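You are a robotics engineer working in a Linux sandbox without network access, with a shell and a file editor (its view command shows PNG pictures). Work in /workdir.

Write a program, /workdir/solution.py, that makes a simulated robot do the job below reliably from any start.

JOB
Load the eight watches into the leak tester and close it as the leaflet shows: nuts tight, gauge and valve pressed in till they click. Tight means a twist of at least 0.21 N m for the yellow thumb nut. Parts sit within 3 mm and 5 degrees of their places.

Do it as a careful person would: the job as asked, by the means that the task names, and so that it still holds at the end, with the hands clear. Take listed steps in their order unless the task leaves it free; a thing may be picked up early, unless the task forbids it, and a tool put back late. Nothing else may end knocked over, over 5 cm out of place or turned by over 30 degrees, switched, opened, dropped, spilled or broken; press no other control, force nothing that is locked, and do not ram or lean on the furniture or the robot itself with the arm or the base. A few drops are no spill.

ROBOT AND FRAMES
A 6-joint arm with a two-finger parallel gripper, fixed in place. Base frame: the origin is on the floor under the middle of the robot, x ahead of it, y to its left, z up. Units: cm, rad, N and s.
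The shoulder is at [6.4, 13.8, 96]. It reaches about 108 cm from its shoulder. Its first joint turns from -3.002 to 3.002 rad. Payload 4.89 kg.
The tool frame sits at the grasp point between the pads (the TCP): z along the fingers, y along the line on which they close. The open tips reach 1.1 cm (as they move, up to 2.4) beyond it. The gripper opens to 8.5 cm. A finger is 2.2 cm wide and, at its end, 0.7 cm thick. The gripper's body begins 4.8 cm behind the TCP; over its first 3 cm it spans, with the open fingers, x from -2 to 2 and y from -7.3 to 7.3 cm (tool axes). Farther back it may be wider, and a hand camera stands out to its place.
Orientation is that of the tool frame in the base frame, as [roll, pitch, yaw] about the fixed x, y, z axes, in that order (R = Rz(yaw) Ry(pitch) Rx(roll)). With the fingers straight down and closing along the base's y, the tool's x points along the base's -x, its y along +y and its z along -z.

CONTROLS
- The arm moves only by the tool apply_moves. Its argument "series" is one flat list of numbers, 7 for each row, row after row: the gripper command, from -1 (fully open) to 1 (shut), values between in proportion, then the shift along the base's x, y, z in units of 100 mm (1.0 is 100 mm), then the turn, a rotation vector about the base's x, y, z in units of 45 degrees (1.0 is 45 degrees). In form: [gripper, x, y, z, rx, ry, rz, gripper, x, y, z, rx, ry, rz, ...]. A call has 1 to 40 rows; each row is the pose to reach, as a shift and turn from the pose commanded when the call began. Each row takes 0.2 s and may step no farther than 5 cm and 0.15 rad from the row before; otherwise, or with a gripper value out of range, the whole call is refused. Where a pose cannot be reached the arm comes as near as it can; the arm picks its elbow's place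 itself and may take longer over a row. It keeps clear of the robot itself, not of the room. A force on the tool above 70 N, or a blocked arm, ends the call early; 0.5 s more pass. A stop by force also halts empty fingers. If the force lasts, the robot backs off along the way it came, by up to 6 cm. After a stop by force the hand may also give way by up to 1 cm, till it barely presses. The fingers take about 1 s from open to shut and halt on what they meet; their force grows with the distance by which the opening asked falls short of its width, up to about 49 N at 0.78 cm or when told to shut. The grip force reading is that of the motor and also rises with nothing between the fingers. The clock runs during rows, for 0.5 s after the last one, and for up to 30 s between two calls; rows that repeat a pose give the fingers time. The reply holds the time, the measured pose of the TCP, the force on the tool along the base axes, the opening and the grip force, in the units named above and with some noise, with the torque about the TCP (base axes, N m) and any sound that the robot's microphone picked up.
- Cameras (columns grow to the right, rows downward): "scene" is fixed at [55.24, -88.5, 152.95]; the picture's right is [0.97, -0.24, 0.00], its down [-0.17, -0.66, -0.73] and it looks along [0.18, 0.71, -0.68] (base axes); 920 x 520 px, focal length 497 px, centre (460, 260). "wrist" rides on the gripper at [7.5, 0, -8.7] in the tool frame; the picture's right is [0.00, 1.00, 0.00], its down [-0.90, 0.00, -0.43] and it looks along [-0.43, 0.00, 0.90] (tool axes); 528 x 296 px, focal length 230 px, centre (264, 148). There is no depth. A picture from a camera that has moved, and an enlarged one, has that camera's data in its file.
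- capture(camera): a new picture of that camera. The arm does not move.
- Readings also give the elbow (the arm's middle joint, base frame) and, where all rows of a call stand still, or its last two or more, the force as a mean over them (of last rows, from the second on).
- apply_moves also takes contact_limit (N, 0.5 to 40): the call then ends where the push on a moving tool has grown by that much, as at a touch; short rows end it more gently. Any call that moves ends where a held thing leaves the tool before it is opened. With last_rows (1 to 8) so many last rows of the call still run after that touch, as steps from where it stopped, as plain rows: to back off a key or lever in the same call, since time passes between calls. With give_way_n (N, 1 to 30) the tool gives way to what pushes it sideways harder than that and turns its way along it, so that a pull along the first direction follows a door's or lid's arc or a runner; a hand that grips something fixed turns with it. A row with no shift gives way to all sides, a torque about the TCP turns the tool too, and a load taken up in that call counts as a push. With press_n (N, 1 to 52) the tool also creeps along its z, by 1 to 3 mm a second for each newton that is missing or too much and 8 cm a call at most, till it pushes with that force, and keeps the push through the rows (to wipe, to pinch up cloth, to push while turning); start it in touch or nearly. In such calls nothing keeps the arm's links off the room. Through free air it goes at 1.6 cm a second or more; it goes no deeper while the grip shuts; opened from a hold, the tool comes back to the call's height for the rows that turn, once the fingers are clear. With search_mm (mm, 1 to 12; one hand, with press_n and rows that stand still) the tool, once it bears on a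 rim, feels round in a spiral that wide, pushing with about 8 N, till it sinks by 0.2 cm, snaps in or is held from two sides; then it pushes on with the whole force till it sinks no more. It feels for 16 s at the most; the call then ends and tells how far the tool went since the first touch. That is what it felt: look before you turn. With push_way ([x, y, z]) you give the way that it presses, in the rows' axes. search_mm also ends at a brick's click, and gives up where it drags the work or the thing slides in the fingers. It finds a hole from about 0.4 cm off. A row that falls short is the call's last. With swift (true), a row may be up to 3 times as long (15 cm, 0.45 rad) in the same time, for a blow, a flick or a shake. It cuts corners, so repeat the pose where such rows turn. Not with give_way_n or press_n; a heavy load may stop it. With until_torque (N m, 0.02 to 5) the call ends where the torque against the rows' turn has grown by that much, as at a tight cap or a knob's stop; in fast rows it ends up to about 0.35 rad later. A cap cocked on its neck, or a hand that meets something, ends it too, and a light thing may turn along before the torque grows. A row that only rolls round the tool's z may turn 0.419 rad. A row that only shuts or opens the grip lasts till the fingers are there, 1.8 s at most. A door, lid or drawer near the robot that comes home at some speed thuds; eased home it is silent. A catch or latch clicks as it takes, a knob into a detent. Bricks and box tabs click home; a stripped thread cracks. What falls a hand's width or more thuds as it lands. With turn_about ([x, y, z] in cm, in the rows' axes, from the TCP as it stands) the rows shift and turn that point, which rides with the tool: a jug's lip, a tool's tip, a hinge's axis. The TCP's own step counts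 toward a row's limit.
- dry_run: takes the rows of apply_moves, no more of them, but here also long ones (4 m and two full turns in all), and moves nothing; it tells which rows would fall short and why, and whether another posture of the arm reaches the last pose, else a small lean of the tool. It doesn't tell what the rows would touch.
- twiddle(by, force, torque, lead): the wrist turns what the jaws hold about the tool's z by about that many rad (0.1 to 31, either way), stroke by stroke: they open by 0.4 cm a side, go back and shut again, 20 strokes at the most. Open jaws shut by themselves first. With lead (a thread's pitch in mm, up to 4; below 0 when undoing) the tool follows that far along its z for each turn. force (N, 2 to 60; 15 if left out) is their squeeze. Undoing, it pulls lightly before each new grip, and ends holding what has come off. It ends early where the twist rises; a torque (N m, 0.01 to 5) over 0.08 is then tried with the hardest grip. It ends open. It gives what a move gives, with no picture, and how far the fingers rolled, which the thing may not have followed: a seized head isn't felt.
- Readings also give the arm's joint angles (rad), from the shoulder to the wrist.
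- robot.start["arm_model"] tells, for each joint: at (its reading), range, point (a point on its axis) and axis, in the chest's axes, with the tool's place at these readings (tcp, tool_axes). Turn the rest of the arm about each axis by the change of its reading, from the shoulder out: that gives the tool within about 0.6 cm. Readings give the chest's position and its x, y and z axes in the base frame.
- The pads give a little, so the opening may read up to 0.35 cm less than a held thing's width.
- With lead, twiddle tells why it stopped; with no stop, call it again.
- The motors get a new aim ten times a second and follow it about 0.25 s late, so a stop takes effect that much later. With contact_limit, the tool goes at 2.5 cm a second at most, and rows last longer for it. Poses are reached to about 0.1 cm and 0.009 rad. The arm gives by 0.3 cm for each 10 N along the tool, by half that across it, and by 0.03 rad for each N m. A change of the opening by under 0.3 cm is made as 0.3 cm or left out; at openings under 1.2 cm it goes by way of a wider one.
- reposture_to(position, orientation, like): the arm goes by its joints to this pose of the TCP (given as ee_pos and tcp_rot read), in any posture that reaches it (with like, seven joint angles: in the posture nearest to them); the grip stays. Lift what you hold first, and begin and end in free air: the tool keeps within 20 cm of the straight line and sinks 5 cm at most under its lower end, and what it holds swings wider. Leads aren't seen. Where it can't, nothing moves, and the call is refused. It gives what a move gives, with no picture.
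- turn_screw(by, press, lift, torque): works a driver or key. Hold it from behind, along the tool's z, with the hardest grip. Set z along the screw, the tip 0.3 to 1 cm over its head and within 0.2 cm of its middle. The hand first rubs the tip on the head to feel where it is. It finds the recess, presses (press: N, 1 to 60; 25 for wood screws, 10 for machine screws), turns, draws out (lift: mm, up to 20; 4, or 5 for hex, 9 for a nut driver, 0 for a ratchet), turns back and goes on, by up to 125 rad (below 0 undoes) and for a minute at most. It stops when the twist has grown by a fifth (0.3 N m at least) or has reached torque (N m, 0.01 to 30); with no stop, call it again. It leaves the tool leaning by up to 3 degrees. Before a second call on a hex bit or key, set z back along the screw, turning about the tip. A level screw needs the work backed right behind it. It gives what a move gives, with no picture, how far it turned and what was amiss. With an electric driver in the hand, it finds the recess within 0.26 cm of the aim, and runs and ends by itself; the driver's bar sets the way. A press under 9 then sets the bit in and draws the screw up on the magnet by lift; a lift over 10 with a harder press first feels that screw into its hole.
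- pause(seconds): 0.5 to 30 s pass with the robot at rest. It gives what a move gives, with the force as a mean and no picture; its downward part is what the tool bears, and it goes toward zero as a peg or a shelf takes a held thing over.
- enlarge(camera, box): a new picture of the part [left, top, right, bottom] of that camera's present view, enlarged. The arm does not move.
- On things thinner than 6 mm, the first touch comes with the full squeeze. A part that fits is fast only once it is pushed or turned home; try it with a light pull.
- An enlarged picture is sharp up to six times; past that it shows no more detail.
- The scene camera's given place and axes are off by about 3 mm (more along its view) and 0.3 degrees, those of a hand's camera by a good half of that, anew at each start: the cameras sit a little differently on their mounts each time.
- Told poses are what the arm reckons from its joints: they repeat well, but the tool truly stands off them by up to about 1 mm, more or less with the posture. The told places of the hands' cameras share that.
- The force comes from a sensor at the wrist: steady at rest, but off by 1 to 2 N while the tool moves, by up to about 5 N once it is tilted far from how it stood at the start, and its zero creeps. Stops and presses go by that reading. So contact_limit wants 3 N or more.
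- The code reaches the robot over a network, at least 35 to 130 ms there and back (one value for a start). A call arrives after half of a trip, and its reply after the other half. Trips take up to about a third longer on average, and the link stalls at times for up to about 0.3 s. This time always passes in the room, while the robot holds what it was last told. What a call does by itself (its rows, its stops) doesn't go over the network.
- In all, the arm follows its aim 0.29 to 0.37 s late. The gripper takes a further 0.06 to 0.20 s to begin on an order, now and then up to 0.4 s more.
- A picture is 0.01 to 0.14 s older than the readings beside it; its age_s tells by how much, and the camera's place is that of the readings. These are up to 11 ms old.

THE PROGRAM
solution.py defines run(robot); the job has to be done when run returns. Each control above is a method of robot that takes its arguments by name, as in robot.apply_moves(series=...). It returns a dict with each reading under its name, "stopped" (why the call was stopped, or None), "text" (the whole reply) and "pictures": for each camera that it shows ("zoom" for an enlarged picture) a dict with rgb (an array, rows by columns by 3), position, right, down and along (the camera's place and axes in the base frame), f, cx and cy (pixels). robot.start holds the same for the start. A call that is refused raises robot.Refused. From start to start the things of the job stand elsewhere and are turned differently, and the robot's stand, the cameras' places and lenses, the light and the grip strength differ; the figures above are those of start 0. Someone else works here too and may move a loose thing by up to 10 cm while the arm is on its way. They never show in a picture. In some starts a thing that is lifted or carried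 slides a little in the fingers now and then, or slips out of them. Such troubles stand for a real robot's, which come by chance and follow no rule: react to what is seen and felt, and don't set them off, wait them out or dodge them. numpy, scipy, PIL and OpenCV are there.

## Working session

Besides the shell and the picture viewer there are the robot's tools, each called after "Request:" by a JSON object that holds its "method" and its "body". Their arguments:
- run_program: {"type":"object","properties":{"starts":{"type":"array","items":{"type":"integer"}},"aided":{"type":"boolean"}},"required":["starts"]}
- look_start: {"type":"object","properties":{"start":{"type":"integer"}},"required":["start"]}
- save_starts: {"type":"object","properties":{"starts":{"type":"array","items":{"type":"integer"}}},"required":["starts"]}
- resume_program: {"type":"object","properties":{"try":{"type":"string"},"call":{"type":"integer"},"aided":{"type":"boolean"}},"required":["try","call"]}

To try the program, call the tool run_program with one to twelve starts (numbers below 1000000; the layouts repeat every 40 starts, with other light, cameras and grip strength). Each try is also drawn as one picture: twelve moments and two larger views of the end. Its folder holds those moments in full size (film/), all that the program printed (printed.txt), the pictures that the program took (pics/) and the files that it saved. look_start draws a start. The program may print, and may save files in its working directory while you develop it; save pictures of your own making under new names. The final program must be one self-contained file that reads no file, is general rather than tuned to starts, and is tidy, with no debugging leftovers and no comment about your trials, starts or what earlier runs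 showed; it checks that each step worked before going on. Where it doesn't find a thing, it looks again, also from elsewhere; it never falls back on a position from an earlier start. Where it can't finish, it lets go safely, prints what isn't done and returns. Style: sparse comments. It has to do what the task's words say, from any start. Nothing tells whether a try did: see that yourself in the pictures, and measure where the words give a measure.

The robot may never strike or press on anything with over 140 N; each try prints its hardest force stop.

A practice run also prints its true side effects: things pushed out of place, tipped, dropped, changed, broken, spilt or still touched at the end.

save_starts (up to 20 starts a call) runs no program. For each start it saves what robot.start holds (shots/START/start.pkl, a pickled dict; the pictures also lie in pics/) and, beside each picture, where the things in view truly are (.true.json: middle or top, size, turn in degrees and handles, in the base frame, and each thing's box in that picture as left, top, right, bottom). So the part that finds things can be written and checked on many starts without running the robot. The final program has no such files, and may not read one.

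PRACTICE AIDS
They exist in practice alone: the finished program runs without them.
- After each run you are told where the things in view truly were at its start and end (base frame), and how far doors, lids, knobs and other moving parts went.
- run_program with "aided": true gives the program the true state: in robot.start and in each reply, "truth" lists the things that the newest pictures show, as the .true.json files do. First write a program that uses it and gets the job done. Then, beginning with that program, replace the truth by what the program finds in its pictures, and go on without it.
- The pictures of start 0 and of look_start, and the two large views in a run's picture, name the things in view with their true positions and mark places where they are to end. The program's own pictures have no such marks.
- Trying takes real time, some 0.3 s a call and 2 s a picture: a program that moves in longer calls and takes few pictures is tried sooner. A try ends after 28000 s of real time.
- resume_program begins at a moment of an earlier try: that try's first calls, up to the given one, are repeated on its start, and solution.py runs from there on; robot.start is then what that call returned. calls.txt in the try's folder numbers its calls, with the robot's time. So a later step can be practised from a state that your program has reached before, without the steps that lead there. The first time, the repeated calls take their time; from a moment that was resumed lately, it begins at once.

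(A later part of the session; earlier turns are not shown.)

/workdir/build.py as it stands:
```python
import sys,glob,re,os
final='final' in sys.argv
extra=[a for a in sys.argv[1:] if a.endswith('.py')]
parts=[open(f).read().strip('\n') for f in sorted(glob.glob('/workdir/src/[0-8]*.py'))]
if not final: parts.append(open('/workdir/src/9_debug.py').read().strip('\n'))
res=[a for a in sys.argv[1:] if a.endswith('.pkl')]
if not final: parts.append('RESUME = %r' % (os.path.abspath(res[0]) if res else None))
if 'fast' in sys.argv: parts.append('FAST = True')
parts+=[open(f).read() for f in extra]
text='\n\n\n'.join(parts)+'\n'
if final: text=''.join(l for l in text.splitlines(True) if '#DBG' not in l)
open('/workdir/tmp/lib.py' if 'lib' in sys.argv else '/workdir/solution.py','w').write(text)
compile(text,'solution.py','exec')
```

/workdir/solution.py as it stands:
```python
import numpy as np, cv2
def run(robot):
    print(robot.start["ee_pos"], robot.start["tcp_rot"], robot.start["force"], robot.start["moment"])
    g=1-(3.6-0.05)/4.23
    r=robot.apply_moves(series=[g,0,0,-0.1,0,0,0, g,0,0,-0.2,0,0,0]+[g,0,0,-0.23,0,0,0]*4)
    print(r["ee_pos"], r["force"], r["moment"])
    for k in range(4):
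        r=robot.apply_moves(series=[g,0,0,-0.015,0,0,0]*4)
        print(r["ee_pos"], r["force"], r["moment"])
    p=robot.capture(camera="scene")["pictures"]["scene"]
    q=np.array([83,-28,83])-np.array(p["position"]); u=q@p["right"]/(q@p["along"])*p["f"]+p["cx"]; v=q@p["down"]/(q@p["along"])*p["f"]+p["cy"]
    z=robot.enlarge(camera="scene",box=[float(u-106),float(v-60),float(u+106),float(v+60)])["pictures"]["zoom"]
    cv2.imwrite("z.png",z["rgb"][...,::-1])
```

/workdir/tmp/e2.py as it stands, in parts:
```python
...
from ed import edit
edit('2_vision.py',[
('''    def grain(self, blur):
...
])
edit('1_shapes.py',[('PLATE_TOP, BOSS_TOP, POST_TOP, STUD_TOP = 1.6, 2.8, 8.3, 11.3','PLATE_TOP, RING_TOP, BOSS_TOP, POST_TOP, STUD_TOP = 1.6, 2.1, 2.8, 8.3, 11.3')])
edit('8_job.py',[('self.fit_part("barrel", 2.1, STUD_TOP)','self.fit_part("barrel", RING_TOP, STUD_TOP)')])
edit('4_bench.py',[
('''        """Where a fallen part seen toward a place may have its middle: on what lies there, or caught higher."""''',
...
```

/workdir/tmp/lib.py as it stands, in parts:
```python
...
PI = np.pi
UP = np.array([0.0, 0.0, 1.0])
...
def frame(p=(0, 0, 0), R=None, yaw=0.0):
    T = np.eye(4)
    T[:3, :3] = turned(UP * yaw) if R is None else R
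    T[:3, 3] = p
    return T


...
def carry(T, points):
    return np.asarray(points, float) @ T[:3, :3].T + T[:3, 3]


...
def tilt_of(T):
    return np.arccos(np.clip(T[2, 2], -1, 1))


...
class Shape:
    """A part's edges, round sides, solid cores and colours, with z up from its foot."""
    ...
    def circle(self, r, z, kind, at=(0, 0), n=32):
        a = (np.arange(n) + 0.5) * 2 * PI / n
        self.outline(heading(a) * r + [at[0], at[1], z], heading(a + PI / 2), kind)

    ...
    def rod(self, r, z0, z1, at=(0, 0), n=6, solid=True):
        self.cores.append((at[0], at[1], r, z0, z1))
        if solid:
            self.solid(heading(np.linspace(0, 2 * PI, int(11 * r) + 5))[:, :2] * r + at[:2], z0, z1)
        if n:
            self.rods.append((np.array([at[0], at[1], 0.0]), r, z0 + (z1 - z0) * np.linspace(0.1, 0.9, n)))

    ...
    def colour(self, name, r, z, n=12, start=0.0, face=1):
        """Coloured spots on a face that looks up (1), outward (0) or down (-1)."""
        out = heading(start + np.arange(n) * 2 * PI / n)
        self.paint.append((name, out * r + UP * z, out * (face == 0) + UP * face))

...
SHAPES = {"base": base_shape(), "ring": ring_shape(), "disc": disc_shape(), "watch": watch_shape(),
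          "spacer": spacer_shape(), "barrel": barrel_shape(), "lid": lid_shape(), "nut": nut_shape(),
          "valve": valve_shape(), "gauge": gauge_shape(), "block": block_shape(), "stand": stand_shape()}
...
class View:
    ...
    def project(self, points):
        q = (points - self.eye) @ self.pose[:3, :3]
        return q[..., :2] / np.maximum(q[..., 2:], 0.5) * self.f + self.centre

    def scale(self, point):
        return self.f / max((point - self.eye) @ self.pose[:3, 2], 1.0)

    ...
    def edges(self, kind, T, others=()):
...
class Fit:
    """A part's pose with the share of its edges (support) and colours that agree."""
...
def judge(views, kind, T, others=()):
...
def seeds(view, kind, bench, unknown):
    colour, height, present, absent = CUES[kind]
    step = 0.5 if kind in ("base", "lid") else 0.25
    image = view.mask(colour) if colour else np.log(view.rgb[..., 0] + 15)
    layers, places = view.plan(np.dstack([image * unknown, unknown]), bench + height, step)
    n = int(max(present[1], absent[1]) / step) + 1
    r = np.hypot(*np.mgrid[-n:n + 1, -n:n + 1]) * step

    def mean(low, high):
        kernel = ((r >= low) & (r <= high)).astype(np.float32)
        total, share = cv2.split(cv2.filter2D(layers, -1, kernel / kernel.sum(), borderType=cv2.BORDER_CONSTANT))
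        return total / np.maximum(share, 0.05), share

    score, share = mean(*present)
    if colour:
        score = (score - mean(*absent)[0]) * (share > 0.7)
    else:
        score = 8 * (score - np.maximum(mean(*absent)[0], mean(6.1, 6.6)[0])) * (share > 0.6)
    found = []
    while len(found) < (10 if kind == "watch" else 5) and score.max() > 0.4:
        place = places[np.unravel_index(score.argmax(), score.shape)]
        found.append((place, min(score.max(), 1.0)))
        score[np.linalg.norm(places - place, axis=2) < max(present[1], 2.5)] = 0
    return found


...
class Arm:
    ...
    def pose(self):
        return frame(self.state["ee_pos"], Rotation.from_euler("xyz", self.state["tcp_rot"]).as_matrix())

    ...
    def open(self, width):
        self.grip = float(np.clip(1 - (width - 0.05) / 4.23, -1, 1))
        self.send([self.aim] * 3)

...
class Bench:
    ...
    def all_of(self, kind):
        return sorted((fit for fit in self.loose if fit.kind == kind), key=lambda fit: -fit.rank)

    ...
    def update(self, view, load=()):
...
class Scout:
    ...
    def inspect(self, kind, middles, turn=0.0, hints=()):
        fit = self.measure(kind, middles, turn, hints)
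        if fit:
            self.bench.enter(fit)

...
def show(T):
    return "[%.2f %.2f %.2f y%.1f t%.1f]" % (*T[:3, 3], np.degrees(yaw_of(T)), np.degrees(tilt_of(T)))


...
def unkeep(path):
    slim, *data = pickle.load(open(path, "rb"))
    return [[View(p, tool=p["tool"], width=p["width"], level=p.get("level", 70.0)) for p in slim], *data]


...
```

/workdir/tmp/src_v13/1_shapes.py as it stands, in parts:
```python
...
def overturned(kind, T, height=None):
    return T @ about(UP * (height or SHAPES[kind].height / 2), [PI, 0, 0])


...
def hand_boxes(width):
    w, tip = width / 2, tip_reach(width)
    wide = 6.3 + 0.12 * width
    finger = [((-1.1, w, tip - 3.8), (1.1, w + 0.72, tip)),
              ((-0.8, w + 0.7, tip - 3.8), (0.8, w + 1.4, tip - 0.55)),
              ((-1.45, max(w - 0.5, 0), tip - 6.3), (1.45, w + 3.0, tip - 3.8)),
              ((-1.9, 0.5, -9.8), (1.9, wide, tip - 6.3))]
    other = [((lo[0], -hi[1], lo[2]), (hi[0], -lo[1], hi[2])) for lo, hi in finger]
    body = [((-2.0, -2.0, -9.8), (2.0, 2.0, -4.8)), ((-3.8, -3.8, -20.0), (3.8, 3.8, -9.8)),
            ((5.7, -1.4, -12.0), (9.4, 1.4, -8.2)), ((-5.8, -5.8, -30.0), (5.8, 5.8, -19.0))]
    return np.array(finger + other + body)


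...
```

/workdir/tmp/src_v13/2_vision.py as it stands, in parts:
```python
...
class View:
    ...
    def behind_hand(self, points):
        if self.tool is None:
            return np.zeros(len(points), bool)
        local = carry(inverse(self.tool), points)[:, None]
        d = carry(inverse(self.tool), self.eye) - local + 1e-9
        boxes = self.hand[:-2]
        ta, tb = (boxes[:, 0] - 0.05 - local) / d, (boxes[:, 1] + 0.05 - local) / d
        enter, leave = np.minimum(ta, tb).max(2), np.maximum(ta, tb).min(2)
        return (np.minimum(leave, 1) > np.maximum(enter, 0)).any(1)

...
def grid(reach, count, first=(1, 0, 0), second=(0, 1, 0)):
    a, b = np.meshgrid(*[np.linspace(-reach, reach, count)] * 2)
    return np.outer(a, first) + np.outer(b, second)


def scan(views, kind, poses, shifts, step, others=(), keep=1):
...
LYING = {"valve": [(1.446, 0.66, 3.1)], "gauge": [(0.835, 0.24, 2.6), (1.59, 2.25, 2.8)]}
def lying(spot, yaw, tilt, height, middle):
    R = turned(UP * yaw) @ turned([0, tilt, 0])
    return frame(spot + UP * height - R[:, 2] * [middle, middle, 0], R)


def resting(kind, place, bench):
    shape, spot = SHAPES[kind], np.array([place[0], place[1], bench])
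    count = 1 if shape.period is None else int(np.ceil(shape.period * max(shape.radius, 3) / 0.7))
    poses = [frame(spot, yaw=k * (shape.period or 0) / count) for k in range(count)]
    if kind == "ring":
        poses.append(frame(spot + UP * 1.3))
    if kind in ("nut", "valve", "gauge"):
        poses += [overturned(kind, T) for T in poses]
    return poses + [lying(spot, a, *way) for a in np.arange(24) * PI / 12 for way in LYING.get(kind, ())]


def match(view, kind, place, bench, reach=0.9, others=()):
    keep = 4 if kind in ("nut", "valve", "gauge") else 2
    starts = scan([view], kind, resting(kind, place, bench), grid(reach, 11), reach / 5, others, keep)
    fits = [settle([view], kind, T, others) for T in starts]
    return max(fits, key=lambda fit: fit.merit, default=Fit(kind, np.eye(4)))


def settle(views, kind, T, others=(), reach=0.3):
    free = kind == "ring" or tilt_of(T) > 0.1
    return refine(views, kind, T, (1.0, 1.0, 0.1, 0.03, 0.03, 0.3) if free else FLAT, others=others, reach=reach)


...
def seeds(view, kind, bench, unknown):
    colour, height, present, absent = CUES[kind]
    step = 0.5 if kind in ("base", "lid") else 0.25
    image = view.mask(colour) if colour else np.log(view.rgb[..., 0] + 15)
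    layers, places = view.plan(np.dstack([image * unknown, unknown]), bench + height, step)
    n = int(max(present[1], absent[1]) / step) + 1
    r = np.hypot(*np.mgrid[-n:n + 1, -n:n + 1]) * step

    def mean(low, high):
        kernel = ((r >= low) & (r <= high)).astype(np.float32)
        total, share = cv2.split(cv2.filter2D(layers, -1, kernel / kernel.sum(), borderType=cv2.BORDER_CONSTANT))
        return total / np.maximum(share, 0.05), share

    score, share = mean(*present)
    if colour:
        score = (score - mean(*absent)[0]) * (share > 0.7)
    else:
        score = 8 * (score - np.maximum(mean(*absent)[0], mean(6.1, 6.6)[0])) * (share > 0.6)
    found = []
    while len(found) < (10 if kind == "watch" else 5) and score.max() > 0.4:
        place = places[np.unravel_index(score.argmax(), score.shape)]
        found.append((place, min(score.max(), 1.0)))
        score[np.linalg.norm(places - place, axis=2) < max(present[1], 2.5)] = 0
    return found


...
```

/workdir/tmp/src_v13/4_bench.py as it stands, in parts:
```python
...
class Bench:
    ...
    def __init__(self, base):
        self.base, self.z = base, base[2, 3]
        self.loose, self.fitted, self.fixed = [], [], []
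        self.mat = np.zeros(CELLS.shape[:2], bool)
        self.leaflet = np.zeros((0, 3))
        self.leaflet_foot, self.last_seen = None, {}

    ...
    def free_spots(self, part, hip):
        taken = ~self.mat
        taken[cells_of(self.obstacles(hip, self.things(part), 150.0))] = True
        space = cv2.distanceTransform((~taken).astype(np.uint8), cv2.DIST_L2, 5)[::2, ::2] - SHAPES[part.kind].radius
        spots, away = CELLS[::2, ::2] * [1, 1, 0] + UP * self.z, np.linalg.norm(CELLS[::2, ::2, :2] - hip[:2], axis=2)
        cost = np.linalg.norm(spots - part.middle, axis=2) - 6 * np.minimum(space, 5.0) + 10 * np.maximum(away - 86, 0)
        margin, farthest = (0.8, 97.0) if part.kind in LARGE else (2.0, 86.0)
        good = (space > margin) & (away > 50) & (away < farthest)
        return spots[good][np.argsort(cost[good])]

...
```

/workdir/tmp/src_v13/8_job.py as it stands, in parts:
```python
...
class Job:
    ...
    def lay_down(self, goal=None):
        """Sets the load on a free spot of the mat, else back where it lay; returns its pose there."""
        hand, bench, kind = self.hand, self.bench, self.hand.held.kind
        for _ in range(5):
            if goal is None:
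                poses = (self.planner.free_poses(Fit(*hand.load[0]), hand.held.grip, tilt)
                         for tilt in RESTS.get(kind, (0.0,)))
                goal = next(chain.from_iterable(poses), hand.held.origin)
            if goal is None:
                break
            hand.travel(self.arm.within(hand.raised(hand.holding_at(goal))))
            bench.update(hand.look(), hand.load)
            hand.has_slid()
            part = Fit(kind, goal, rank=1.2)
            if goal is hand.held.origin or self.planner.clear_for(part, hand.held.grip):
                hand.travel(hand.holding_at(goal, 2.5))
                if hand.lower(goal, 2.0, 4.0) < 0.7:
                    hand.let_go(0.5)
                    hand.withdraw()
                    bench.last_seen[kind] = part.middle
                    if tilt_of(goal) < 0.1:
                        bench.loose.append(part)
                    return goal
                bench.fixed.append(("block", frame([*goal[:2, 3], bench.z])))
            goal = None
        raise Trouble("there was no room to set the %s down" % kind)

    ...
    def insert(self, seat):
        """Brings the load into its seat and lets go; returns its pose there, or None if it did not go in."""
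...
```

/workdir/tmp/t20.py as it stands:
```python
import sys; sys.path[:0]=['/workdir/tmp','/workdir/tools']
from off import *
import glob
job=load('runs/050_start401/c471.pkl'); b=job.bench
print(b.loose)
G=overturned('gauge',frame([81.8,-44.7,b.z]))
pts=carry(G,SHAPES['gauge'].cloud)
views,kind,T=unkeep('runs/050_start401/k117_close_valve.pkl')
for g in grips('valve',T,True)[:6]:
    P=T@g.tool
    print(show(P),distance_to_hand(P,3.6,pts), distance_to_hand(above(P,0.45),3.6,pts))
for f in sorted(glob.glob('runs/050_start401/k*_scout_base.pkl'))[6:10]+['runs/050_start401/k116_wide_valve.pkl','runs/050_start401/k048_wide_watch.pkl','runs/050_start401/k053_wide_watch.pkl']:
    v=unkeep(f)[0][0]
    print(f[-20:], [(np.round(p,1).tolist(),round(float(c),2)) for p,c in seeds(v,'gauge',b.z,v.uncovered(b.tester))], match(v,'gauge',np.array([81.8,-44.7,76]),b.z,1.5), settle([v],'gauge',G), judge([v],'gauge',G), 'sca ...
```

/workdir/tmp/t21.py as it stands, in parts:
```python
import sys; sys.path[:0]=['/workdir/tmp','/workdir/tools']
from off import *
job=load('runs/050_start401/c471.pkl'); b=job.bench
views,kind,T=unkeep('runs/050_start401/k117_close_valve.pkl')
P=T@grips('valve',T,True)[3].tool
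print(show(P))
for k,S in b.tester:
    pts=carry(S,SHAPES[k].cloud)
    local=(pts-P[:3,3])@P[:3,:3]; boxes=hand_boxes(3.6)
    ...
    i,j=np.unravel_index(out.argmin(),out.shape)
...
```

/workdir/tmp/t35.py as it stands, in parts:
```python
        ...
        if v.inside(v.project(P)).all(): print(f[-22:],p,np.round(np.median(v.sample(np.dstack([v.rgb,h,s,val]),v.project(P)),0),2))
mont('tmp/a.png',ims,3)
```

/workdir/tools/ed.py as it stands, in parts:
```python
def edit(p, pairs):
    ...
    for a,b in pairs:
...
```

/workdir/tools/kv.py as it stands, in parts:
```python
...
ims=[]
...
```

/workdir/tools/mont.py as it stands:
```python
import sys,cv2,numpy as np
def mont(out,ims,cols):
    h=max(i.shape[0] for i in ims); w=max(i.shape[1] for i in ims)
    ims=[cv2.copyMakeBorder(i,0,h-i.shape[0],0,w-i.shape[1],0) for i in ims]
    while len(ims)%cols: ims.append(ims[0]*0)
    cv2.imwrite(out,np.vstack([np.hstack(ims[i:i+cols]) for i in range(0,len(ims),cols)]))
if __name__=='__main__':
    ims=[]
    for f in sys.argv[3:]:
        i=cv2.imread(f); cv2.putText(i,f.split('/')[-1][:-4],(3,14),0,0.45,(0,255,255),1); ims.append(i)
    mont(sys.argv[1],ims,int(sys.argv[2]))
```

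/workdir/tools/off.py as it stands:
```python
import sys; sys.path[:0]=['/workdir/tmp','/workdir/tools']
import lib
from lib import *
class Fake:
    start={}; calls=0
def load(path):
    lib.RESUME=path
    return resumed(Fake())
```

```bash
cd /workdir
python3 - <<'E'
import sys; sys.path.insert(0,'tools')
from ed import edit
edit('1_shapes.py',[("""    body = [((-2.0, -2.0, -9.8), (2.0, 2.0, -4.8)), ((-3.8, -3.8, -20.0), (3.8, 3.8, -9.8)),
            ((5.7, -1.4, -12.0), (9.4, 1.4, -8.2)), ((-5.8, -5.8, -30.0), (5.8, 5.8, -19.0))]
    return np.array(finger + other + body)""",
"""    body = [((-r, -r, back), (r, r, front))
            for r, back, front in ((2.0, -9.8, -4.8), (3.8, -13.0, -9.8), (4.9, -19.0, -12.7), (5.8, -30.0, -19.0))]
    camera = [((5.7, -1.4, -12.0), (9.4, 1.4, -8.2))]
    return np.array(finger + other + body + camera)""")])
edit('2_vision.py',[("boxes = self.hand[:-2]","boxes = self.hand[:-3]"),
("""def resting(kind, place, bench):
    shape, spot""","""def resting(kind, place, bench):
    \"\"\"The poses of a part at a place, in one group for each side that it can rest on.\"\"\"
    shape, spot"""),
("""    if kind in ("nut", "valve", "gauge"):
        poses += [overturned(kind, T) for T in poses]
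    return poses + [lying(spot, a, *way) for a in np.arange(24) * PI / 12 for way in LYING.get(kind, ())]
""","""    groups = [poses, [overturned(kind, T) for T in poses]] if kind in ("nut", "valve", "gauge") else [poses]
    return groups + [[lying(spot, a, *way) for a in np.arange(24) * PI / 12] for way in LYING.get(kind, ())]
"""),
("""    keep = 4 if kind in ("nut", "valve", "gauge") else 2
    starts = scan([view], kind, resting(kind, place, bench), grid(reach, 11), reach / 5, others, keep)
    fits = [settle([view], kind, T, others) for T in starts]
""","""    keep = 3 if kind in ("nut", "valve", "gauge") else 2
    fits = [settle([view], kind, T, others) for poses in resting(kind, place, bench)
            for T in scan([view], kind, poses, grid(reach, 11), reach / 5, others, keep)]
""")])
edit('4_bench.py',[("self.loose, self.fitted, self.fixed = [], [], []","self.loose, self.fitted, self.fixed, self.used_spots = [], [], [], []"),
("""        margin, farthest = (0.8, 97.0)""","""        cost += sum(12 * (np.linalg.norm(spots - used, axis=2) < 5) for used in self.used_spots)
        margin, farthest = (0.8, 97.0)""")])
edit('8_job.py',[("""                    bench.last_seen[kind] = part.middle
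""","""                    bench.last_seen[kind] = part.middle
                    bench.used_spots.append(part.middle)
""")])
E
grep -n "resting(\|hand_boxes\|hand_corners\|\.hand\[" src/*.py | cut -c1-170; python3 build.py lib; python3 tmp/t20.py | tail -7 | sed 's/\[(.*)\] gauge/ gauge/'; python3 tmp/t21.py
```

```text
src/1_shapes.py:326:def hand_boxes(width):
src/2_vision.py:31:        self.tool, self.hand = tool, hand_boxes(width)
src/2_vision.py:58:        boxes = self.hand[:-3]
src/2_vision.py:147:            pieces += [carry(self.tool, box_corners(box)) for box in self.hand[[0, 1, 2, 4, 5, 6]]]
src/2_vision.py:273:def resting(kind, place, bench):
src/2_vision.py:286:    fits = [settle([view], kind, T, others) for poses in resting(kind, place, bench)
src/5_plan.py:117:    tips = (hand_corners(grip.width)[[0, 4]] @ up.T).min((0, 1))
src/5_plan.py:129:    local, boxes = (points - T[:3, 3]) @ T[:3, :3], hand_boxes(width)
src/5_plan.py:137:def hand_corners(width):
src/5_plan.py:138:    return np.array([box_corners(box) for box in hand_boxes(width)])
src/5_plan.py:143:    lowest = np.minimum(*(carry(T, hand_corners(w))[..., 2].min(1) for w in (width, width + 2 * gap)))
src/6_hand.py:81:        points = [hand_corners(1.0)[0]]
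src/6_hand.py:82:        for box in hand_boxes(self.arm.width):
src/9_debug.py:26:    slim = [dict(rgb=np.clip(v.rgb, 0, 255).astype(np.uint8), f=v.f, cx=v.centre[0], cy=v.centre[1], position=v.eye, right=v.pose[:3, 0], down=v.pose[:3
/k071_scout_base.pkl  gauge[81.86 -44.77 77.59 y0.0 t179.0] s0.84 c1.00 n45 gauge[81.86 -44.77 77.59 y0.0 t179.0] s0.84 c1.00 n45 gauge[81.80 -44.70 77.63 y0.0 t180.0] s0.43 c1.00 n46 scale 12.1
/k114_scout_base.pkl  gauge[81.82 -44.69 77.49 y0.4 t179.6] s0.72 c1.00 n89 gauge[81.82 -44.69 77.49 y0.4 t179.6] s0.72 c1.00 n89 gauge[81.80 -44.70 77.63 y0.0 t180.0] s0.64 c1.00 n89 scale 14.6
/k123_scout_base.pkl  gauge[83.20 -46.15 74.10 y134.5 t42.1] s0.56 c0.87 n122 gauge[81.81 -44.73 77.47 y0.0 t179.6] s0.74 c1.00 n88 gauge[81.80 -44.70 77.63 y0.0 t180.0] s0.67 c1.00 n89 scale 14.6
/k132_scout_base.pkl  gauge[81.78 -44.70 77.48 y-0.0 t179.8] s0.70 c1.00 n88 gauge[81.79 -44.71 77.50 y-0.1 t179.4] s0.71 c1.00 n89 gauge[81.80 -44.70 77.63 y0.0 t180.0] s0.62 c1.00 n88 scale 14.6
/k116_wide_valve.pkl  gauge[81.78 -44.76 77.52 y0.2 t179.0] s0.64 c0.57 n89 gauge[81.78 -44.76 77.52 y0.2 t178.9] s0.63 c0.57 n89 gauge[81.80 -44.70 77.63 y0.0 t180.0] s0.66 c0.50 n87 scale 9.2
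/k048_wide_watch.pkl  gauge[81.83 -44.79 77.51 y-0.2 t178.9] s0.78 c1.00 n92 gauge[81.83 -44.79 77.51 y-0.2 t178.9] s0.78 c1.00 n92 gauge[81.80 -44.70 77.63 y0.0 t180.0] s0.72 c1.00 n92 scale 10.8
/k053_wide_watch.pkl  gauge[81.90 -44.73 77.51 y0.1 t179.6] s0.68 c1.00 n91 gauge[81.90 -44.73 77.50 y-0.1 t179.8] s0.69 c1.00 n91 gauge[81.80 -44.70 77.63 y0.0 t180.0] s0.30 c1.00 n91 scale 10.4
[83.70 -34.24 76.79 y-78.2 t145.6]
base 0.79 box 10 [ -5.69  -0.27 -14.06] [ 81.4 -21.8  85.2]
barrel 2.05 box 10 [ -6.92  -4.99 -12.36] [ 86.  -20.8  83.1]
lid 0.83 box 10 [ -5.69  -0.3  -12.44] [ 81.6 -22.7  83.8]
nut 0.0 box 10 [ -4.83  -0.04 -13.38] [ 81.4 -22.9  85.1]
```

```bash
cd /workdir && cat > tmp/t22.py <<'E'
import sys; sys.path[:0]=['/workdir/tmp','/workdir/tools']
from off import *
from mont import mont
G=overturned('gauge',frame([81.8,-44.72,73.98]))
ims=[]
for f in ['k114_scout_base','k123_scout_base','k116_wide_valve','k048_wide_watch','k053_wide_watch']:
    v=unkeep('runs/050_start401/%s.pkl'%f)[0][0]
    c=v.project(carry(G,UP*2)); h=3.2*v.scale(G[:3,3]); k=300/(2*h)
    M=np.array([[k,0,-k*(c[0]-h-0.5)-0.5],[0,k,-k*(c[1]-h-0.5)-0.5]])
    im=cv2.warpAffine(np.clip(v.rgb,0,255).astype(np.uint8)[...,::-1],M,(300,300),flags=cv2.INTER_CUBIC)
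    for u in v.edges('gauge',G)[1]:
        p=(u-c+h)*k; cv2.circle(im,(int(p[0]),int(p[1])),1,(255,0,255),-1)
    ims.append(im)
    print([show(T) for T in scan([v],'gauge',[G],grid(1.5,11),0.3)])
cv2.imwrite('tmp/a.png',np.hstack(ims))
E
python3 tmp/t22.py
```

```text
['[81.80 -44.72 77.63 y0.0 t180.0]']
['[81.80 -44.72 77.63 y0.0 t180.0]']
['[81.80 -44.42 77.63 y0.0 t180.0]']
['[81.80 -44.72 77.63 y0.0 t180.0]']
['[81.80 -45.02 77.63 y0.0 t180.0]']
```

View /workdir/tmp/a.png

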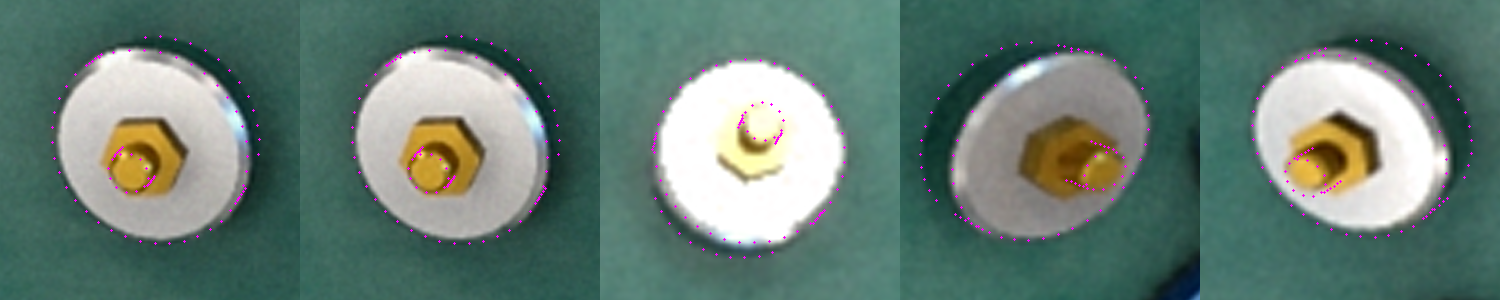

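```bash
cd /workdir && cat > tmp/t23.py <<'E'
import sys; sys.path[:0]=['/workdir/tmp','/workdir/tools']
from off import *
import glob, lib
def shape(r,z,inner=None):
    s = Shape(2.2, 3.65)
    s.rod(0.45, 0.1, 1.0, n=6); s.rod(0.8, 1.0, 2.0, n=0); s.rod(2.19, z-0.02, 3.55, n=6)
    s.circle(0.42, 0.05, "bottom", n=12)
    s.circle(r, z, "bottom", n=40)
    if inner: s.circle(*inner,"bottom",n=24)
    s.circle(2.19, 3.55, "top", n=40); s.circle(1.95, 3.63, "mark", n=48); s.circle(0.19, 3.64, "mark", n=8)
    s.colour("grey", 1.1, 3.63); s.colour("brass", 0.47, 0.55, n=8, face=0); s.colour("brass", 0.62, 1.0, n=6, face=-1)
    return s
G=overturned('gauge',frame([81.8,-44.72,73.98]))
sets={'down':[([unkeep('runs/050_start401/%s.pkl'%f)[0][0]],G) for f in ['k114_scout_base','k123_scout_base','k116_wide_valve','k048_wide_watch','k053_wide_watch']],'up':[],'lie':[],'downc':[]}
for f in sorted(glob.glob('runs/0[2-5]*/k*_close_gauge.pkl')):
    try: v,k,T=unkeep(f)
    except Exception: continue
    if judge(v,k,T).support>0.6: sets['up' if tilt_of(T)<0.2 else 'downc' if tilt_of(T)>2.8 else 'lie'].append((v,T))
sets['up']=sets['up'][-25:]; sets['lie']=sets['lie'][-25:]
print({k:len(v) for k,v in sets.items()})
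for a in [(2.19,2.02),(2.19,2.12),(2.19,2.2),(2.19,2.28),(2.16,2.1),(2.16,2.2),(2.13,2.1),(2.19,2.2,(1.97,2.0)),(2.19,2.2,(2.0,2.0)),(2.19,2.25,(1.95,2.0))]:
    lib.SHAPES['gauge']=shape(*a)
    print(a,{k:(round(float(np.mean([settle(v,'gauge',T).support for v,T in s])),3) if s else None) for k,s in sets.items()}, np.round([settle(v,'gauge',T).pose[2,3] for v,T in sets['down']],2))
E
python3 tmp/t23.py
```

```text
{'down': 5, 'up': 25, 'lie': 25, 'downc': 8}
(2.19, 2.02) {'down': 0.712, 'up': 0.887, 'lie': 0.888, 'downc': 0.812} [77.49 77.47 77.52 77.51 77.51]
(2.19, 2.12) {'down': 0.745, 'up': 0.847, 'lie': 0.801, 'downc': 0.718} [77.53 77.52 77.55 77.56 77.56]
(2.19, 2.2) {'down': 0.752, 'up': 0.817, 'lie': 0.789, 'downc': 0.646} [77.55 77.55 77.57 77.59 77.58]
(2.19, 2.28) {'down': 0.734, 'up': 0.808, 'lie': 0.789, 'downc': 0.618} [77.59 77.59 77.58 77.61 77.58]
(2.16, 2.1) {'down': 0.76, 'up': 0.81, 'lie': 0.793, 'downc': 0.754} [77.56 77.56 77.6  77.61 77.6 ]
(2.16, 2.2) {'down': 0.793, 'up': 0.81, 'lie': 0.792, 'downc': 0.633} [77.64 77.61 77.62 77.65 77.63]
(2.13, 2.1) {'down': 0.784, 'up': 0.897, 'lie': 0.848, 'downc': 0.698} [77.62 77.6  77.65 77.67 77.66]
(2.19, 2.2, (1.97, 2.0)) {'down': 0.678, 'up': 0.817, 'lie': 0.779, 'downc': 0.687} [77.61 77.61 77.62 77.73 77.64]
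(2.19, 2.2, (2.0, 2.0)) {'down': 0.706, 'up': 0.817, 'lie': 0.776, 'downc': 0.729} [77.62 77.61 77.63 77.72 77.64]
(2.19, 2.25, (1.95, 2.0)) {'down': 0.661, 'up': 0.808, 'lie': 0.778, 'downc': 0.599} [77.62 77.62 77.62 77.73 77.66]
```

```bash
cd /workdir && nproc && cat > tmp/t24.py <<'E'
import sys; sys.path[:0]=['/workdir/tmp','/workdir/tools']
import os; os.environ['OMP_NUM_THREADS']='1'; os.environ['OPENBLAS_NUM_THREADS']='1'
from off import *
import glob, multiprocessing as mp, time
cv2.setNumThreads(1)
def one(d):
    cs=sorted(glob.glob(d+'/c*.pkl')); ks=sorted(glob.glob(d+'/k00[2-7]_scout_base.pkl'))
    if not cs or len(ks)<6: return None
    try: job=load(cs[0])
    except Exception as e: return None
    b=job.bench; old=b.loose; b.loose=[]
    if b.fitted: return None
    t=time.process_time()
    for f in ks: b.update(unkeep(f)[0][0])
    out=[]
    for A,B,tag in ((old,b.loose,'lost'),(b.loose,old,'new')):
        for f in A:
            if not any(g.kind==f.kind and np.linalg.norm(g.middle-f.middle)<0.6 and abs(tilt_of(g.pose)-tilt_of(f.pose))<0.3 for g in B): out.append('%s %s r%.2f'%(tag,f,f.rank))
    return d,round(time.process_time()-t,1),out
ds=sorted(glob.glob('runs/0[345]*_start*'))
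with mp.Pool(4) as p: R=[r for r in p.map(one,ds) if r]
print(len(R),np.mean([r[1] for r in R]))
for r in R:
    if r[2]: print(r)
E
timeout 550 python3 tmp/t24.py
```

```text
2
79 6.325316455696203
('runs/031_start129', 7.1, ['new gauge[61.28 -46.25 74.01 y-0.0 t0.0] s0.61 c1.00 n121 r0.91'])
('runs/031_start132', 6.5, ['new gauge[64.38 -28.91 73.90 y-0.1 t0.0] s0.52 c1.00 n108 r0.74'])
('runs/036_start175', 6.0, ['new valve[82.35 -16.40 74.66 y-4.3 t84.3] s0.45 c0.94 n114 r0.65'])
('runs/046_start20', 5.0, ['lost gauge[65.10 -31.50 74.13 y43.5 t45.4] s0.44 c0.80 n135 r0.68', 'new watch[67.76 -30.07 73.95 y1.1 t0.0] s0.68 c1.00 n100 r0.85'])
('runs/046_start22', 5.6, ['lost gauge[71.51 -26.47 74.30 y-112.9 t50.3] s0.39 c1.00 n140 r0.65', 'new lid[88.42 -47.82 73.98 y1.4 t0.0] s1.00 c1.00 n209 r1.25', 'new spacer[60.27 0.51 73.98 y-0.0 t0.0] s0.98 c1.00 n89 r1.24', 'new spacer[61.53 17.68 73.98 y0.0 t0.0] s0.96 c1.00 n71 r1.16', 'new gauge[70.86 -25.93 76.20 y-98.4 t89.3] s0.41 c0.88 n82 r0.67'])
('runs/048_start62', 5.9, ['lost gauge[71.35 -26.52 74.31 y-114.3 t52.0] s0.39 c1.00 n140 r0.66', 'new gauge[70.73 -25.98 76.21 y75.4 t90.3] s0.40 c1.00 n88 r0.66'])
('runs/048_start64', 7.5, ['new watch[20.36 -59.05 74.00 y26.4 t0.0] s0.67 c0.91 n100 r0.82'])
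('runs/050_start405', 7.2, ['lost gauge[60.83 -40.22 73.98 y-0.1 t0.0] s0.59 c1.00 n63 r0.88', 'lost watch[63.48 -53.09 73.97 y99.5 t0.0] s0.59 c1.00 n100 r0.75', 'new gauge[63.32 -50.79 74.14 y-79.1 t45.2] s0.42 c1.00 n126 r0.71'])
```

```bash
cd /workdir && ls shots/5 shots/5/pics shots/285/pics; grep -A22 "^map" runs/050_start405/log.txt | grep -E "gauge|valve|watch" | cut -c1-100; grep -E "^plan gauge|forget|DOUBT" runs/050_start405/log.txt | cut -c1-120;  python3 tools/kv.py tmp/a.png 3 runs/050_start405/k00[5-7]_scout_base.pkl; grep -E "^plan valve" runs/036_start175/log.txt | cut -c1-100
```

```text
shots/285/pics:
000_scene.json
000_scene.png
000_scene.true.json
000_wrist.json
000_wrist.png
000_wrist.true.json

shots/5:
pics
start.pkl

shots/5/pics:
000_scene.json
000_scene.png
000_scene.true.json
000_wrist.json
000_wrist.png
000_wrist.true.json
   gauge[60.83 -40.22 73.98 y-0.1 t0.0] s0.59 c1.00 n63 r0.88 
   valve[71.57 -24.74 74.66 y-102.1 t83.2] s0.48 c1.00 n91 r0.72 
   watch[71.90 -53.20 73.97 y119.6 t0.0] s0.67 c1.00 n100 r0.95 
   watch[71.56 -35.11 73.97 y70.7 t0.0] s0.69 c1.00 n100 r0.92 
   watch[63.47 -28.33 73.97 y100.7 t0.0] s0.63 c1.00 n100 r0.90 
   watch[70.33 -42.22 73.97 y109.9 t0.0] s0.57 c1.00 n87 r0.87 
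   watch[63.45 -35.63 73.98 y65.7 t0.0] s0.57 c1.00 n100 r0.87 
   watch[63.48 -53.09 73.97 y99.5 t0.0] s0.59 c1.00 n100 r0.75
forget watch[62.28 -44.01 73.97 y64.6 t0.0] s0.59 c1.00 n100
plan gauge[60.88 -40.22 73.98 y-0.5 t0.2] s0.75 c1.00 n95 final tool [60.88 -40.20 78.18 y119.5 t179.8] cost 0.41 0.8 go
forget gauge[60.88 -40.22 73.98 y-0.5 t0.2] s0.75 c1.00 n95
plan gauge[61.09 -40.58 74.18 y111.1 t47.5] s0.56 c1.00 n123 final tool [60.06 -37.90 77.06 y111.0 t134.2] cost 0.95 0.8
plan gauge[60.81 -40.67 74.24 y105.2 t47.3] s0.78 c1.00 n58 final tool [60.06 -37.91 77.14 y-74.7 t134.2] cost 0.94 0.8 
plan valve[82.14 -16.44 76.30 y-178.7 t113.1] s0.88 c1.00 n320 RELAY tool [85.41 -16.72 76.84 y175.0
plan valve[83.87 -31.73 74.56 y84.1 t81.8] s0.67 c1.00 n92 final tool [84.24 -28.00 76.78 y-95.6 t14
```

View /workdir/tmp/a.png

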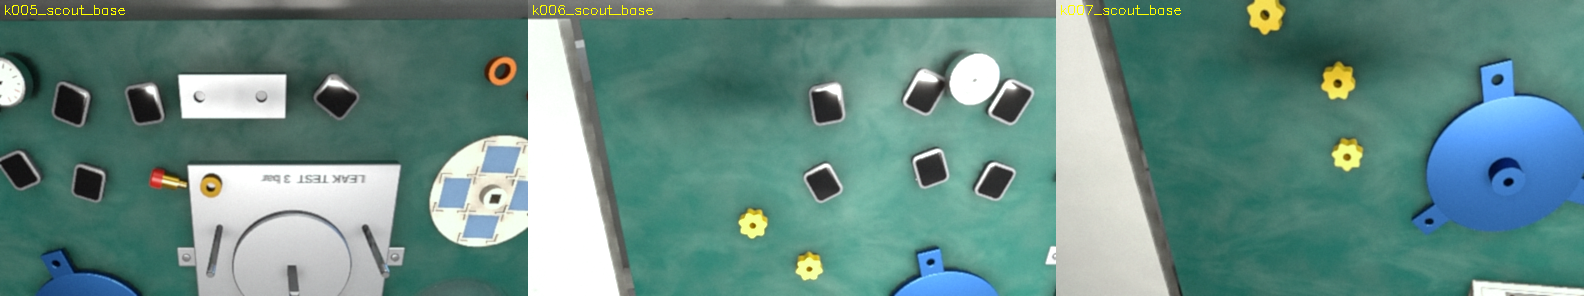

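```bash
cd /workdir && cat > tmp/t25.py <<'E'
import sys; sys.path[:0]=['/workdir/tmp','/workdir/tools']
from off import *
import glob, lib
new=lib.match
def old(view, kind, place, bench, reach=0.9, others=()):
    keep = 4 if kind in ("nut", "valve", "gauge") else 2
    starts = scan([view], kind, sum(resting(kind, place, bench),[]), grid(reach, 11), reach / 5, others, keep)
    return max([settle([view], kind, T, others) for T in starts], key=lambda fit: fit.merit, default=Fit(kind, np.eye(4)))
for d in ('runs/050_start405','runs/036_start175','runs/048_start64'):
  for m in (old,new):
    lib.match=m
    b=load(sorted(glob.glob(d+'/c*.pkl'))[0]).bench; b.loose=[]
    for f in sorted(glob.glob(d+'/k00[2-7]_scout_base.pkl')): b.update(unkeep(f)[0][0])
    print(d,m.__name__,len(b.loose),b.all_of('gauge'),b.all_of('valve'))
E
python3 tmp/t25.py
```

```text
runs/050_start405 old 18 [gauge[60.83 -40.22 73.98 y-0.1 t0.0] s0.57 c1.00 n63] [valve[71.57 -24.74 74.65 y-102.2 t83.2] s0.49 c1.00 n91]
runs/050_start405 match 18 [gauge[63.32 -50.79 74.14 y-79.1 t45.2] s0.42 c1.00 n126] [valve[71.57 -24.74 74.65 y-102.2 t83.2] s0.49 c1.00 n91]
runs/036_start175 old 20 [gauge[54.94 -31.51 73.99 y-0.0 t0.0] s0.65 c1.00 n122] []
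runs/036_start175 match 21 [gauge[54.94 -31.51 73.99 y-0.0 t0.0] s0.65 c1.00 n122] [valve[82.35 -16.40 74.66 y-4.3 t84.3] s0.45 c0.94 n114]
runs/048_start64 old 20 [gauge[32.74 -53.68 74.00 y-0.0 t0.0] s0.52 c1.00 n122] [valve[44.72 -30.88 74.61 y57.8 t82.2] s0.59 c1.00 n99]
runs/048_start64 match 20 [gauge[32.74 -53.68 74.00 y-0.0 t0.0] s0.52 c1.00 n122] [valve[44.72 -30.88 74.61 y57.8 t82.2] s0.59 c1.00 n99]
```

```bash
cd /workdir && cat > tmp/t26.py <<'E'
exec(open('tmp/t25.py').read().split("for d in")[0])
d='runs/050_start405'
for m in (old,new):
    lib.match=m
    b=load(sorted(glob.glob(d+'/c*.pkl'))[0]).bench; b.loose=[]
    for f in sorted(glob.glob(d+'/k00[2-7]_scout_base.pkl')):
        v=unkeep(f)[0][0]; b.update(v)
        if f[-19:-15] in('k005','k006'): print(m.__name__,f[-19:-15],[(g,round(g.rank,2)) for g in b.all_of('gauge')], m(v,'gauge',np.array([60.8,-40.2,76]),b.z,1.5), settle([v],'gauge',frame([60.83,-40.22,b.z])))
E
python3 tmp/t26.py
```

```text
old k005 [(gauge[60.89 -40.19 73.98 y-0.0 t0.0] s0.57 c1.00 n63, np.float64(0.87))] gauge[60.89 -40.20 73.98 y0.0 t0.0] s0.57 c1.00 n63 gauge[60.89 -40.19 73.98 y0.0 t0.0] s0.57 c1.00 n63
old k006 [(gauge[60.83 -40.22 73.98 y-0.1 t0.0] s0.57 c1.00 n63, np.float64(0.87))] gauge[60.83 -40.23 73.98 y0.0 t0.0] s0.52 c1.00 n122 gauge[60.83 -40.22 73.98 y0.0 t0.0] s0.52 c1.00 n122
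match k005 [(gauge[65.20 -10.12 74.21 y171.1 t48.3] s0.37 c1.00 n124, np.float64(0.67))] gauge[61.15 -41.21 77.61 y0.9 t178.2] s0.80 c1.00 n41 gauge[60.89 -40.19 73.98 y0.0 t0.0] s0.57 c1.00 n63
match k006 [(gauge[63.32 -50.79 74.14 y-79.1 t45.2] s0.42 c1.00 n126, np.float64(0.71))] gauge[60.83 -40.23 73.98 y0.0 t0.0] s0.52 c1.00 n122 gauge[60.83 -40.22 73.98 y0.0 t0.0] s0.52 c1.00 n122
```

```bash
cd /workdir && python3 -c "
import json; d=json.load(open('shots/5/pics/000_scene.true.json')); print(type(d), (d if isinstance(d,list) else list(d.items()))[:1])" | cut -c1-600
```

```text
<class 'dict'> [('time_s', 0.0)]
```

```bash
cd /workdir && python3 -c "
import json; d=json.load(open('shots/5/pics/000_scene.true.json')); print(d.keys()); k=[k for k in d if isinstance(d[k],list)][0]; print(d[k][0]); print([t['name'] for t in d[k]])" | cut -c1-900
```

```text
dict_keys(['time_s', 'things'])
{'name': 'red sealing ring', 'centre': [87.1, 31.7, 75.5], 'size': [15.5, 15.5, 0.5], 'yaw': 7.0, 'tilt': 0, 'foot_top_z': [75.3, 75.8], 'box': [398, 146, 458, 177]}
['red sealing ring', 'clear pressure barrel', 'blue pressure lid', 'carousel disc', 'orange spacer', 'sealed grey watch', 'sealed grey watch', 'sealed grey watch', 'sealed grey watch', 'carousel disc', 'orange spacer', 'sealed grey watch', 'sealed grey watch', 'sealed grey watch', 'sealed grey watch', 'yellow thumb nut']
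```

```bash
cd /workdir && cat > tmp/t27.py <<'E'
import os; os.environ['OMP_NUM_THREADS']='1'; os.environ['OPENBLAS_NUM_THREADS']='1'
exec(open('tmp/t25.py').read().split("for d in")[0])
import re, inspect, multiprocessing as mp, time
cv2.setNumThreads(1)
s5=lib.seeds
src=inspect.getsource(lib.seeds).replace('kind == "watch"','kind in ("watch", "gauge")'); exec(src,vars(lib)); s10=lib.seeds
def one(d):
    cs=sorted(glob.glob(d+'/c*.pkl')); ks=sorted(glob.glob(d+'/k00[2-7]_scout_base.pkl'))
    g=sorted(glob.glob(d+'/k*_grip_*.pkl'))
    if not cs or len(ks)<6 or not any('gauge' in f for f in g): return None
    truth=[]
    for f in g:
        _,k,T=pickle.load(open(f,'rb')); truth.append(Fit(k,T))
    out=[]
    for m,s in ((old,s5),(new,s5),(new,s10)):
        lib.match,lib.seeds=m,s
        b=load(cs[0]).bench; b.loose=[]
        if b.fitted: return None
        t=time.process_time()
        for f in ks: b.update(unkeep(f)[0][0])
        ok=[f for f in b.loose if any(t_.kind==f.kind and np.linalg.norm(t_.middle-f.middle)<1.5 for t_ in truth)]
        out.append([sum(f.kind==k for f in ok) for k in ('gauge','valve','watch','nut')]+[len(b.loose)-len(ok)-1,time.process_time()-t])
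    return d,out
ds=sorted(glob.glob('runs/0[345]*_start*'))
with mp.Pool(2) as p: R=[r for r in p.map(one,ds,1) if r]
print(len(R)); print(np.round(np.sum([r[1] for r in R],0)))
E
timeout 570 python3 tmp/t27.py
```

```text
54
[[ 42.  46. 407. 156.  26. 274.]
 [ 41.  47. 407. 156.  27. 302.]
 [ 47.  47. 407. 156.  23. 373.]]
```

```bash
cd /workdir && python3 - <<'E'
import sys; sys.path.insert(0,'tools')
from ed import edit
edit('2_vision.py',[('(10 if kind == "watch" else 5)','(10 if kind in ("watch", "gauge") else 5)')])
E
python3 build.py lib; python3 build.py runs/050_start401/c471.pkl
```

```text
(no output)
```

Request:
{"method": "resume_program", "body": {"try": "050_start401", "call": 471}}

```text
start 401: the program ran to its end; ended at 1712 s after 154 calls; force stops 0; side effects: none; picture: runs/052_start401/film.png
truly, at the start (base frame, cm): red sealing ring middle [91.2, 28.4, 75.5], turned 10.0 degrees; clear pressure barrel middle [98.4, 8.4, 77.5], turned -96.0 degrees; blue pressure lid middle [94.8, -52.0, 75.7], turned -83.0 degrees; carousel disc middle [70.6, 28.4, 74.8], turned 8.0 degrees; orange spacer middle [82.6, 4.5, 74.6], turned -83.0 degrees; sealed grey watch middle [72.7, -29.8, 74.5], turned -94.0 degrees; sealed grey watch middle [68.3, -39.1, 74.5], turned -115.0 degrees; sealed grey watch middle [65.0, -56.8, 74.5], turned 76.0 degrees; sealed grey watch middle [66.5, -47.5, 74.5], turned 91.0 degrees; carousel disc middle [71.2, 9.0, 74.8], turned 158.0 degrees; orange spacer middle [68.8, -6.4, 74.6], turned 84.0 degrees; sealed grey watch middle [77.2, -57.1, 74.5], turned 155.0 degrees; sealed grey watch middle [74.4, -36.6, 74.5], turned -88.0 degrees; sealed grey watch middle [75.9, -68.8, 74.5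], turned -70.0 degrees; sealed grey watch middle [77.4, -49.9, 74.5], turned -71.0 degrees; yellow thumb nut middle [75.8, -42.9, 74.9], turned -61.0 degrees
truly, at the end (base frame, cm): red sealing ring middle [86.1, -13.5, 75.8], turned -21.0 degrees; clear pressure barrel middle [86.0, -13.5, 79.6], turned -142.0 degrees; blue pressure lid middle [87.6, -13.5, 84.3], turned -90.0 degrees; carousel disc middle [86.1, -13.6, 77.6], turned 0.0 degrees; sealed grey watch middle [86.1, -9.6, 77.7], turned 90.0 degrees; carousel disc middle [86.0, -13.6, 80.4], turned -179.0 degrees; sealed grey watch middle [85.9, -9.7, 80.5], turned 91.0 degrees; yellow thumb nut middle [81.4, -5.5, 84.8], turned -61.0 degrees; yellow thumb nut middle [95.2, -13.5, 84.8], turned -53.0 degrees; yellow thumb nut middle [81.4, -21.5, 84.8], turned -54.0 degrees; pressure gauge middle [86.1, -13.5, 86.9], turned 94.0 degrees; red relief valve middle [76.2, -22.0, 77.9], turned -128.0 degrees; fitting holder middle [67.5, -19.5, 74.9], turned -90.0 degrees; leaflet middle [121.5, -13.5, 87.3], turned -90.0 degrees
```

```bash
cd /workdir && cp -r src tmp/src_v14; grep -v "^  move" runs/052_start401/log.txt | grep -E "^plan|forget|DOUBT|BARRED|SEARCH|PUSHED|placed|STUCK|=====" | cut -c1-190
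```

```text
===== valve call 473 time 1404.7 cpu 1
plan valve[85.74 -31.32 74.73 y102.0 t84.2] s0.69 c1.00 n121 RELAY tool [85.41 -29.80 76.74 y-77.8 t174.3] cost 0.66 0.8 goal [85.27 -37.40 74.65 y132.1 t82.8]
SEARCH valve 1
plan valve[85.21 -37.54 74.70 y132.4 t82.1] s0.61 c1.00 n124 final tool [82.58 -34.67 76.84 y132.5 t139.9] cost 1.79 0.8 goal [76.17 -21.94 75.98 y59.7 t0.0]
placed valve[76.13 -21.98 75.86 y59.7 t1.2] s0.98 c1.00 n48 [-0.06 0.02 -0.12 y0.0 t1.2]
===== gauge call 518 time 1495.8 cpu 9
plan gauge[81.84 -44.72 77.30 y-0.6 t179.5] s0.78 c1.00 n92 RELAY tool [81.42 -44.36 76.61 y138.6 t145.6] cost 2.45 0.8 goal [78.79 -43.36 76.17 y-41.7 t90.0]
SEARCH gauge 1
forget gauge[79.39 -43.01 74.30 y60.1 t50.7] s0.50 c1.00 n139
plan gauge[78.67 -43.12 76.21 y-42.8 t91.2] s0.76 c0.96 n289 final tool [81.08 -40.43 77.15 y-131.9 t134.2] cost 1.80 0.8 goal [86.02 -13.50 85.08 y-75.3 t0.0]
placed gauge[86.01 -13.49 85.14 y-75.3 t0.0] s0.98 c1.00 n124 [-0.00 -0.00 0.06 y0.0 t0.0]
```

```bash
cd /workdir && df -h . | tail -1; du -sh runs; python3 build.py
```

```text
/dev/vda        252G   21G   61G  26% /
19G	runs
```

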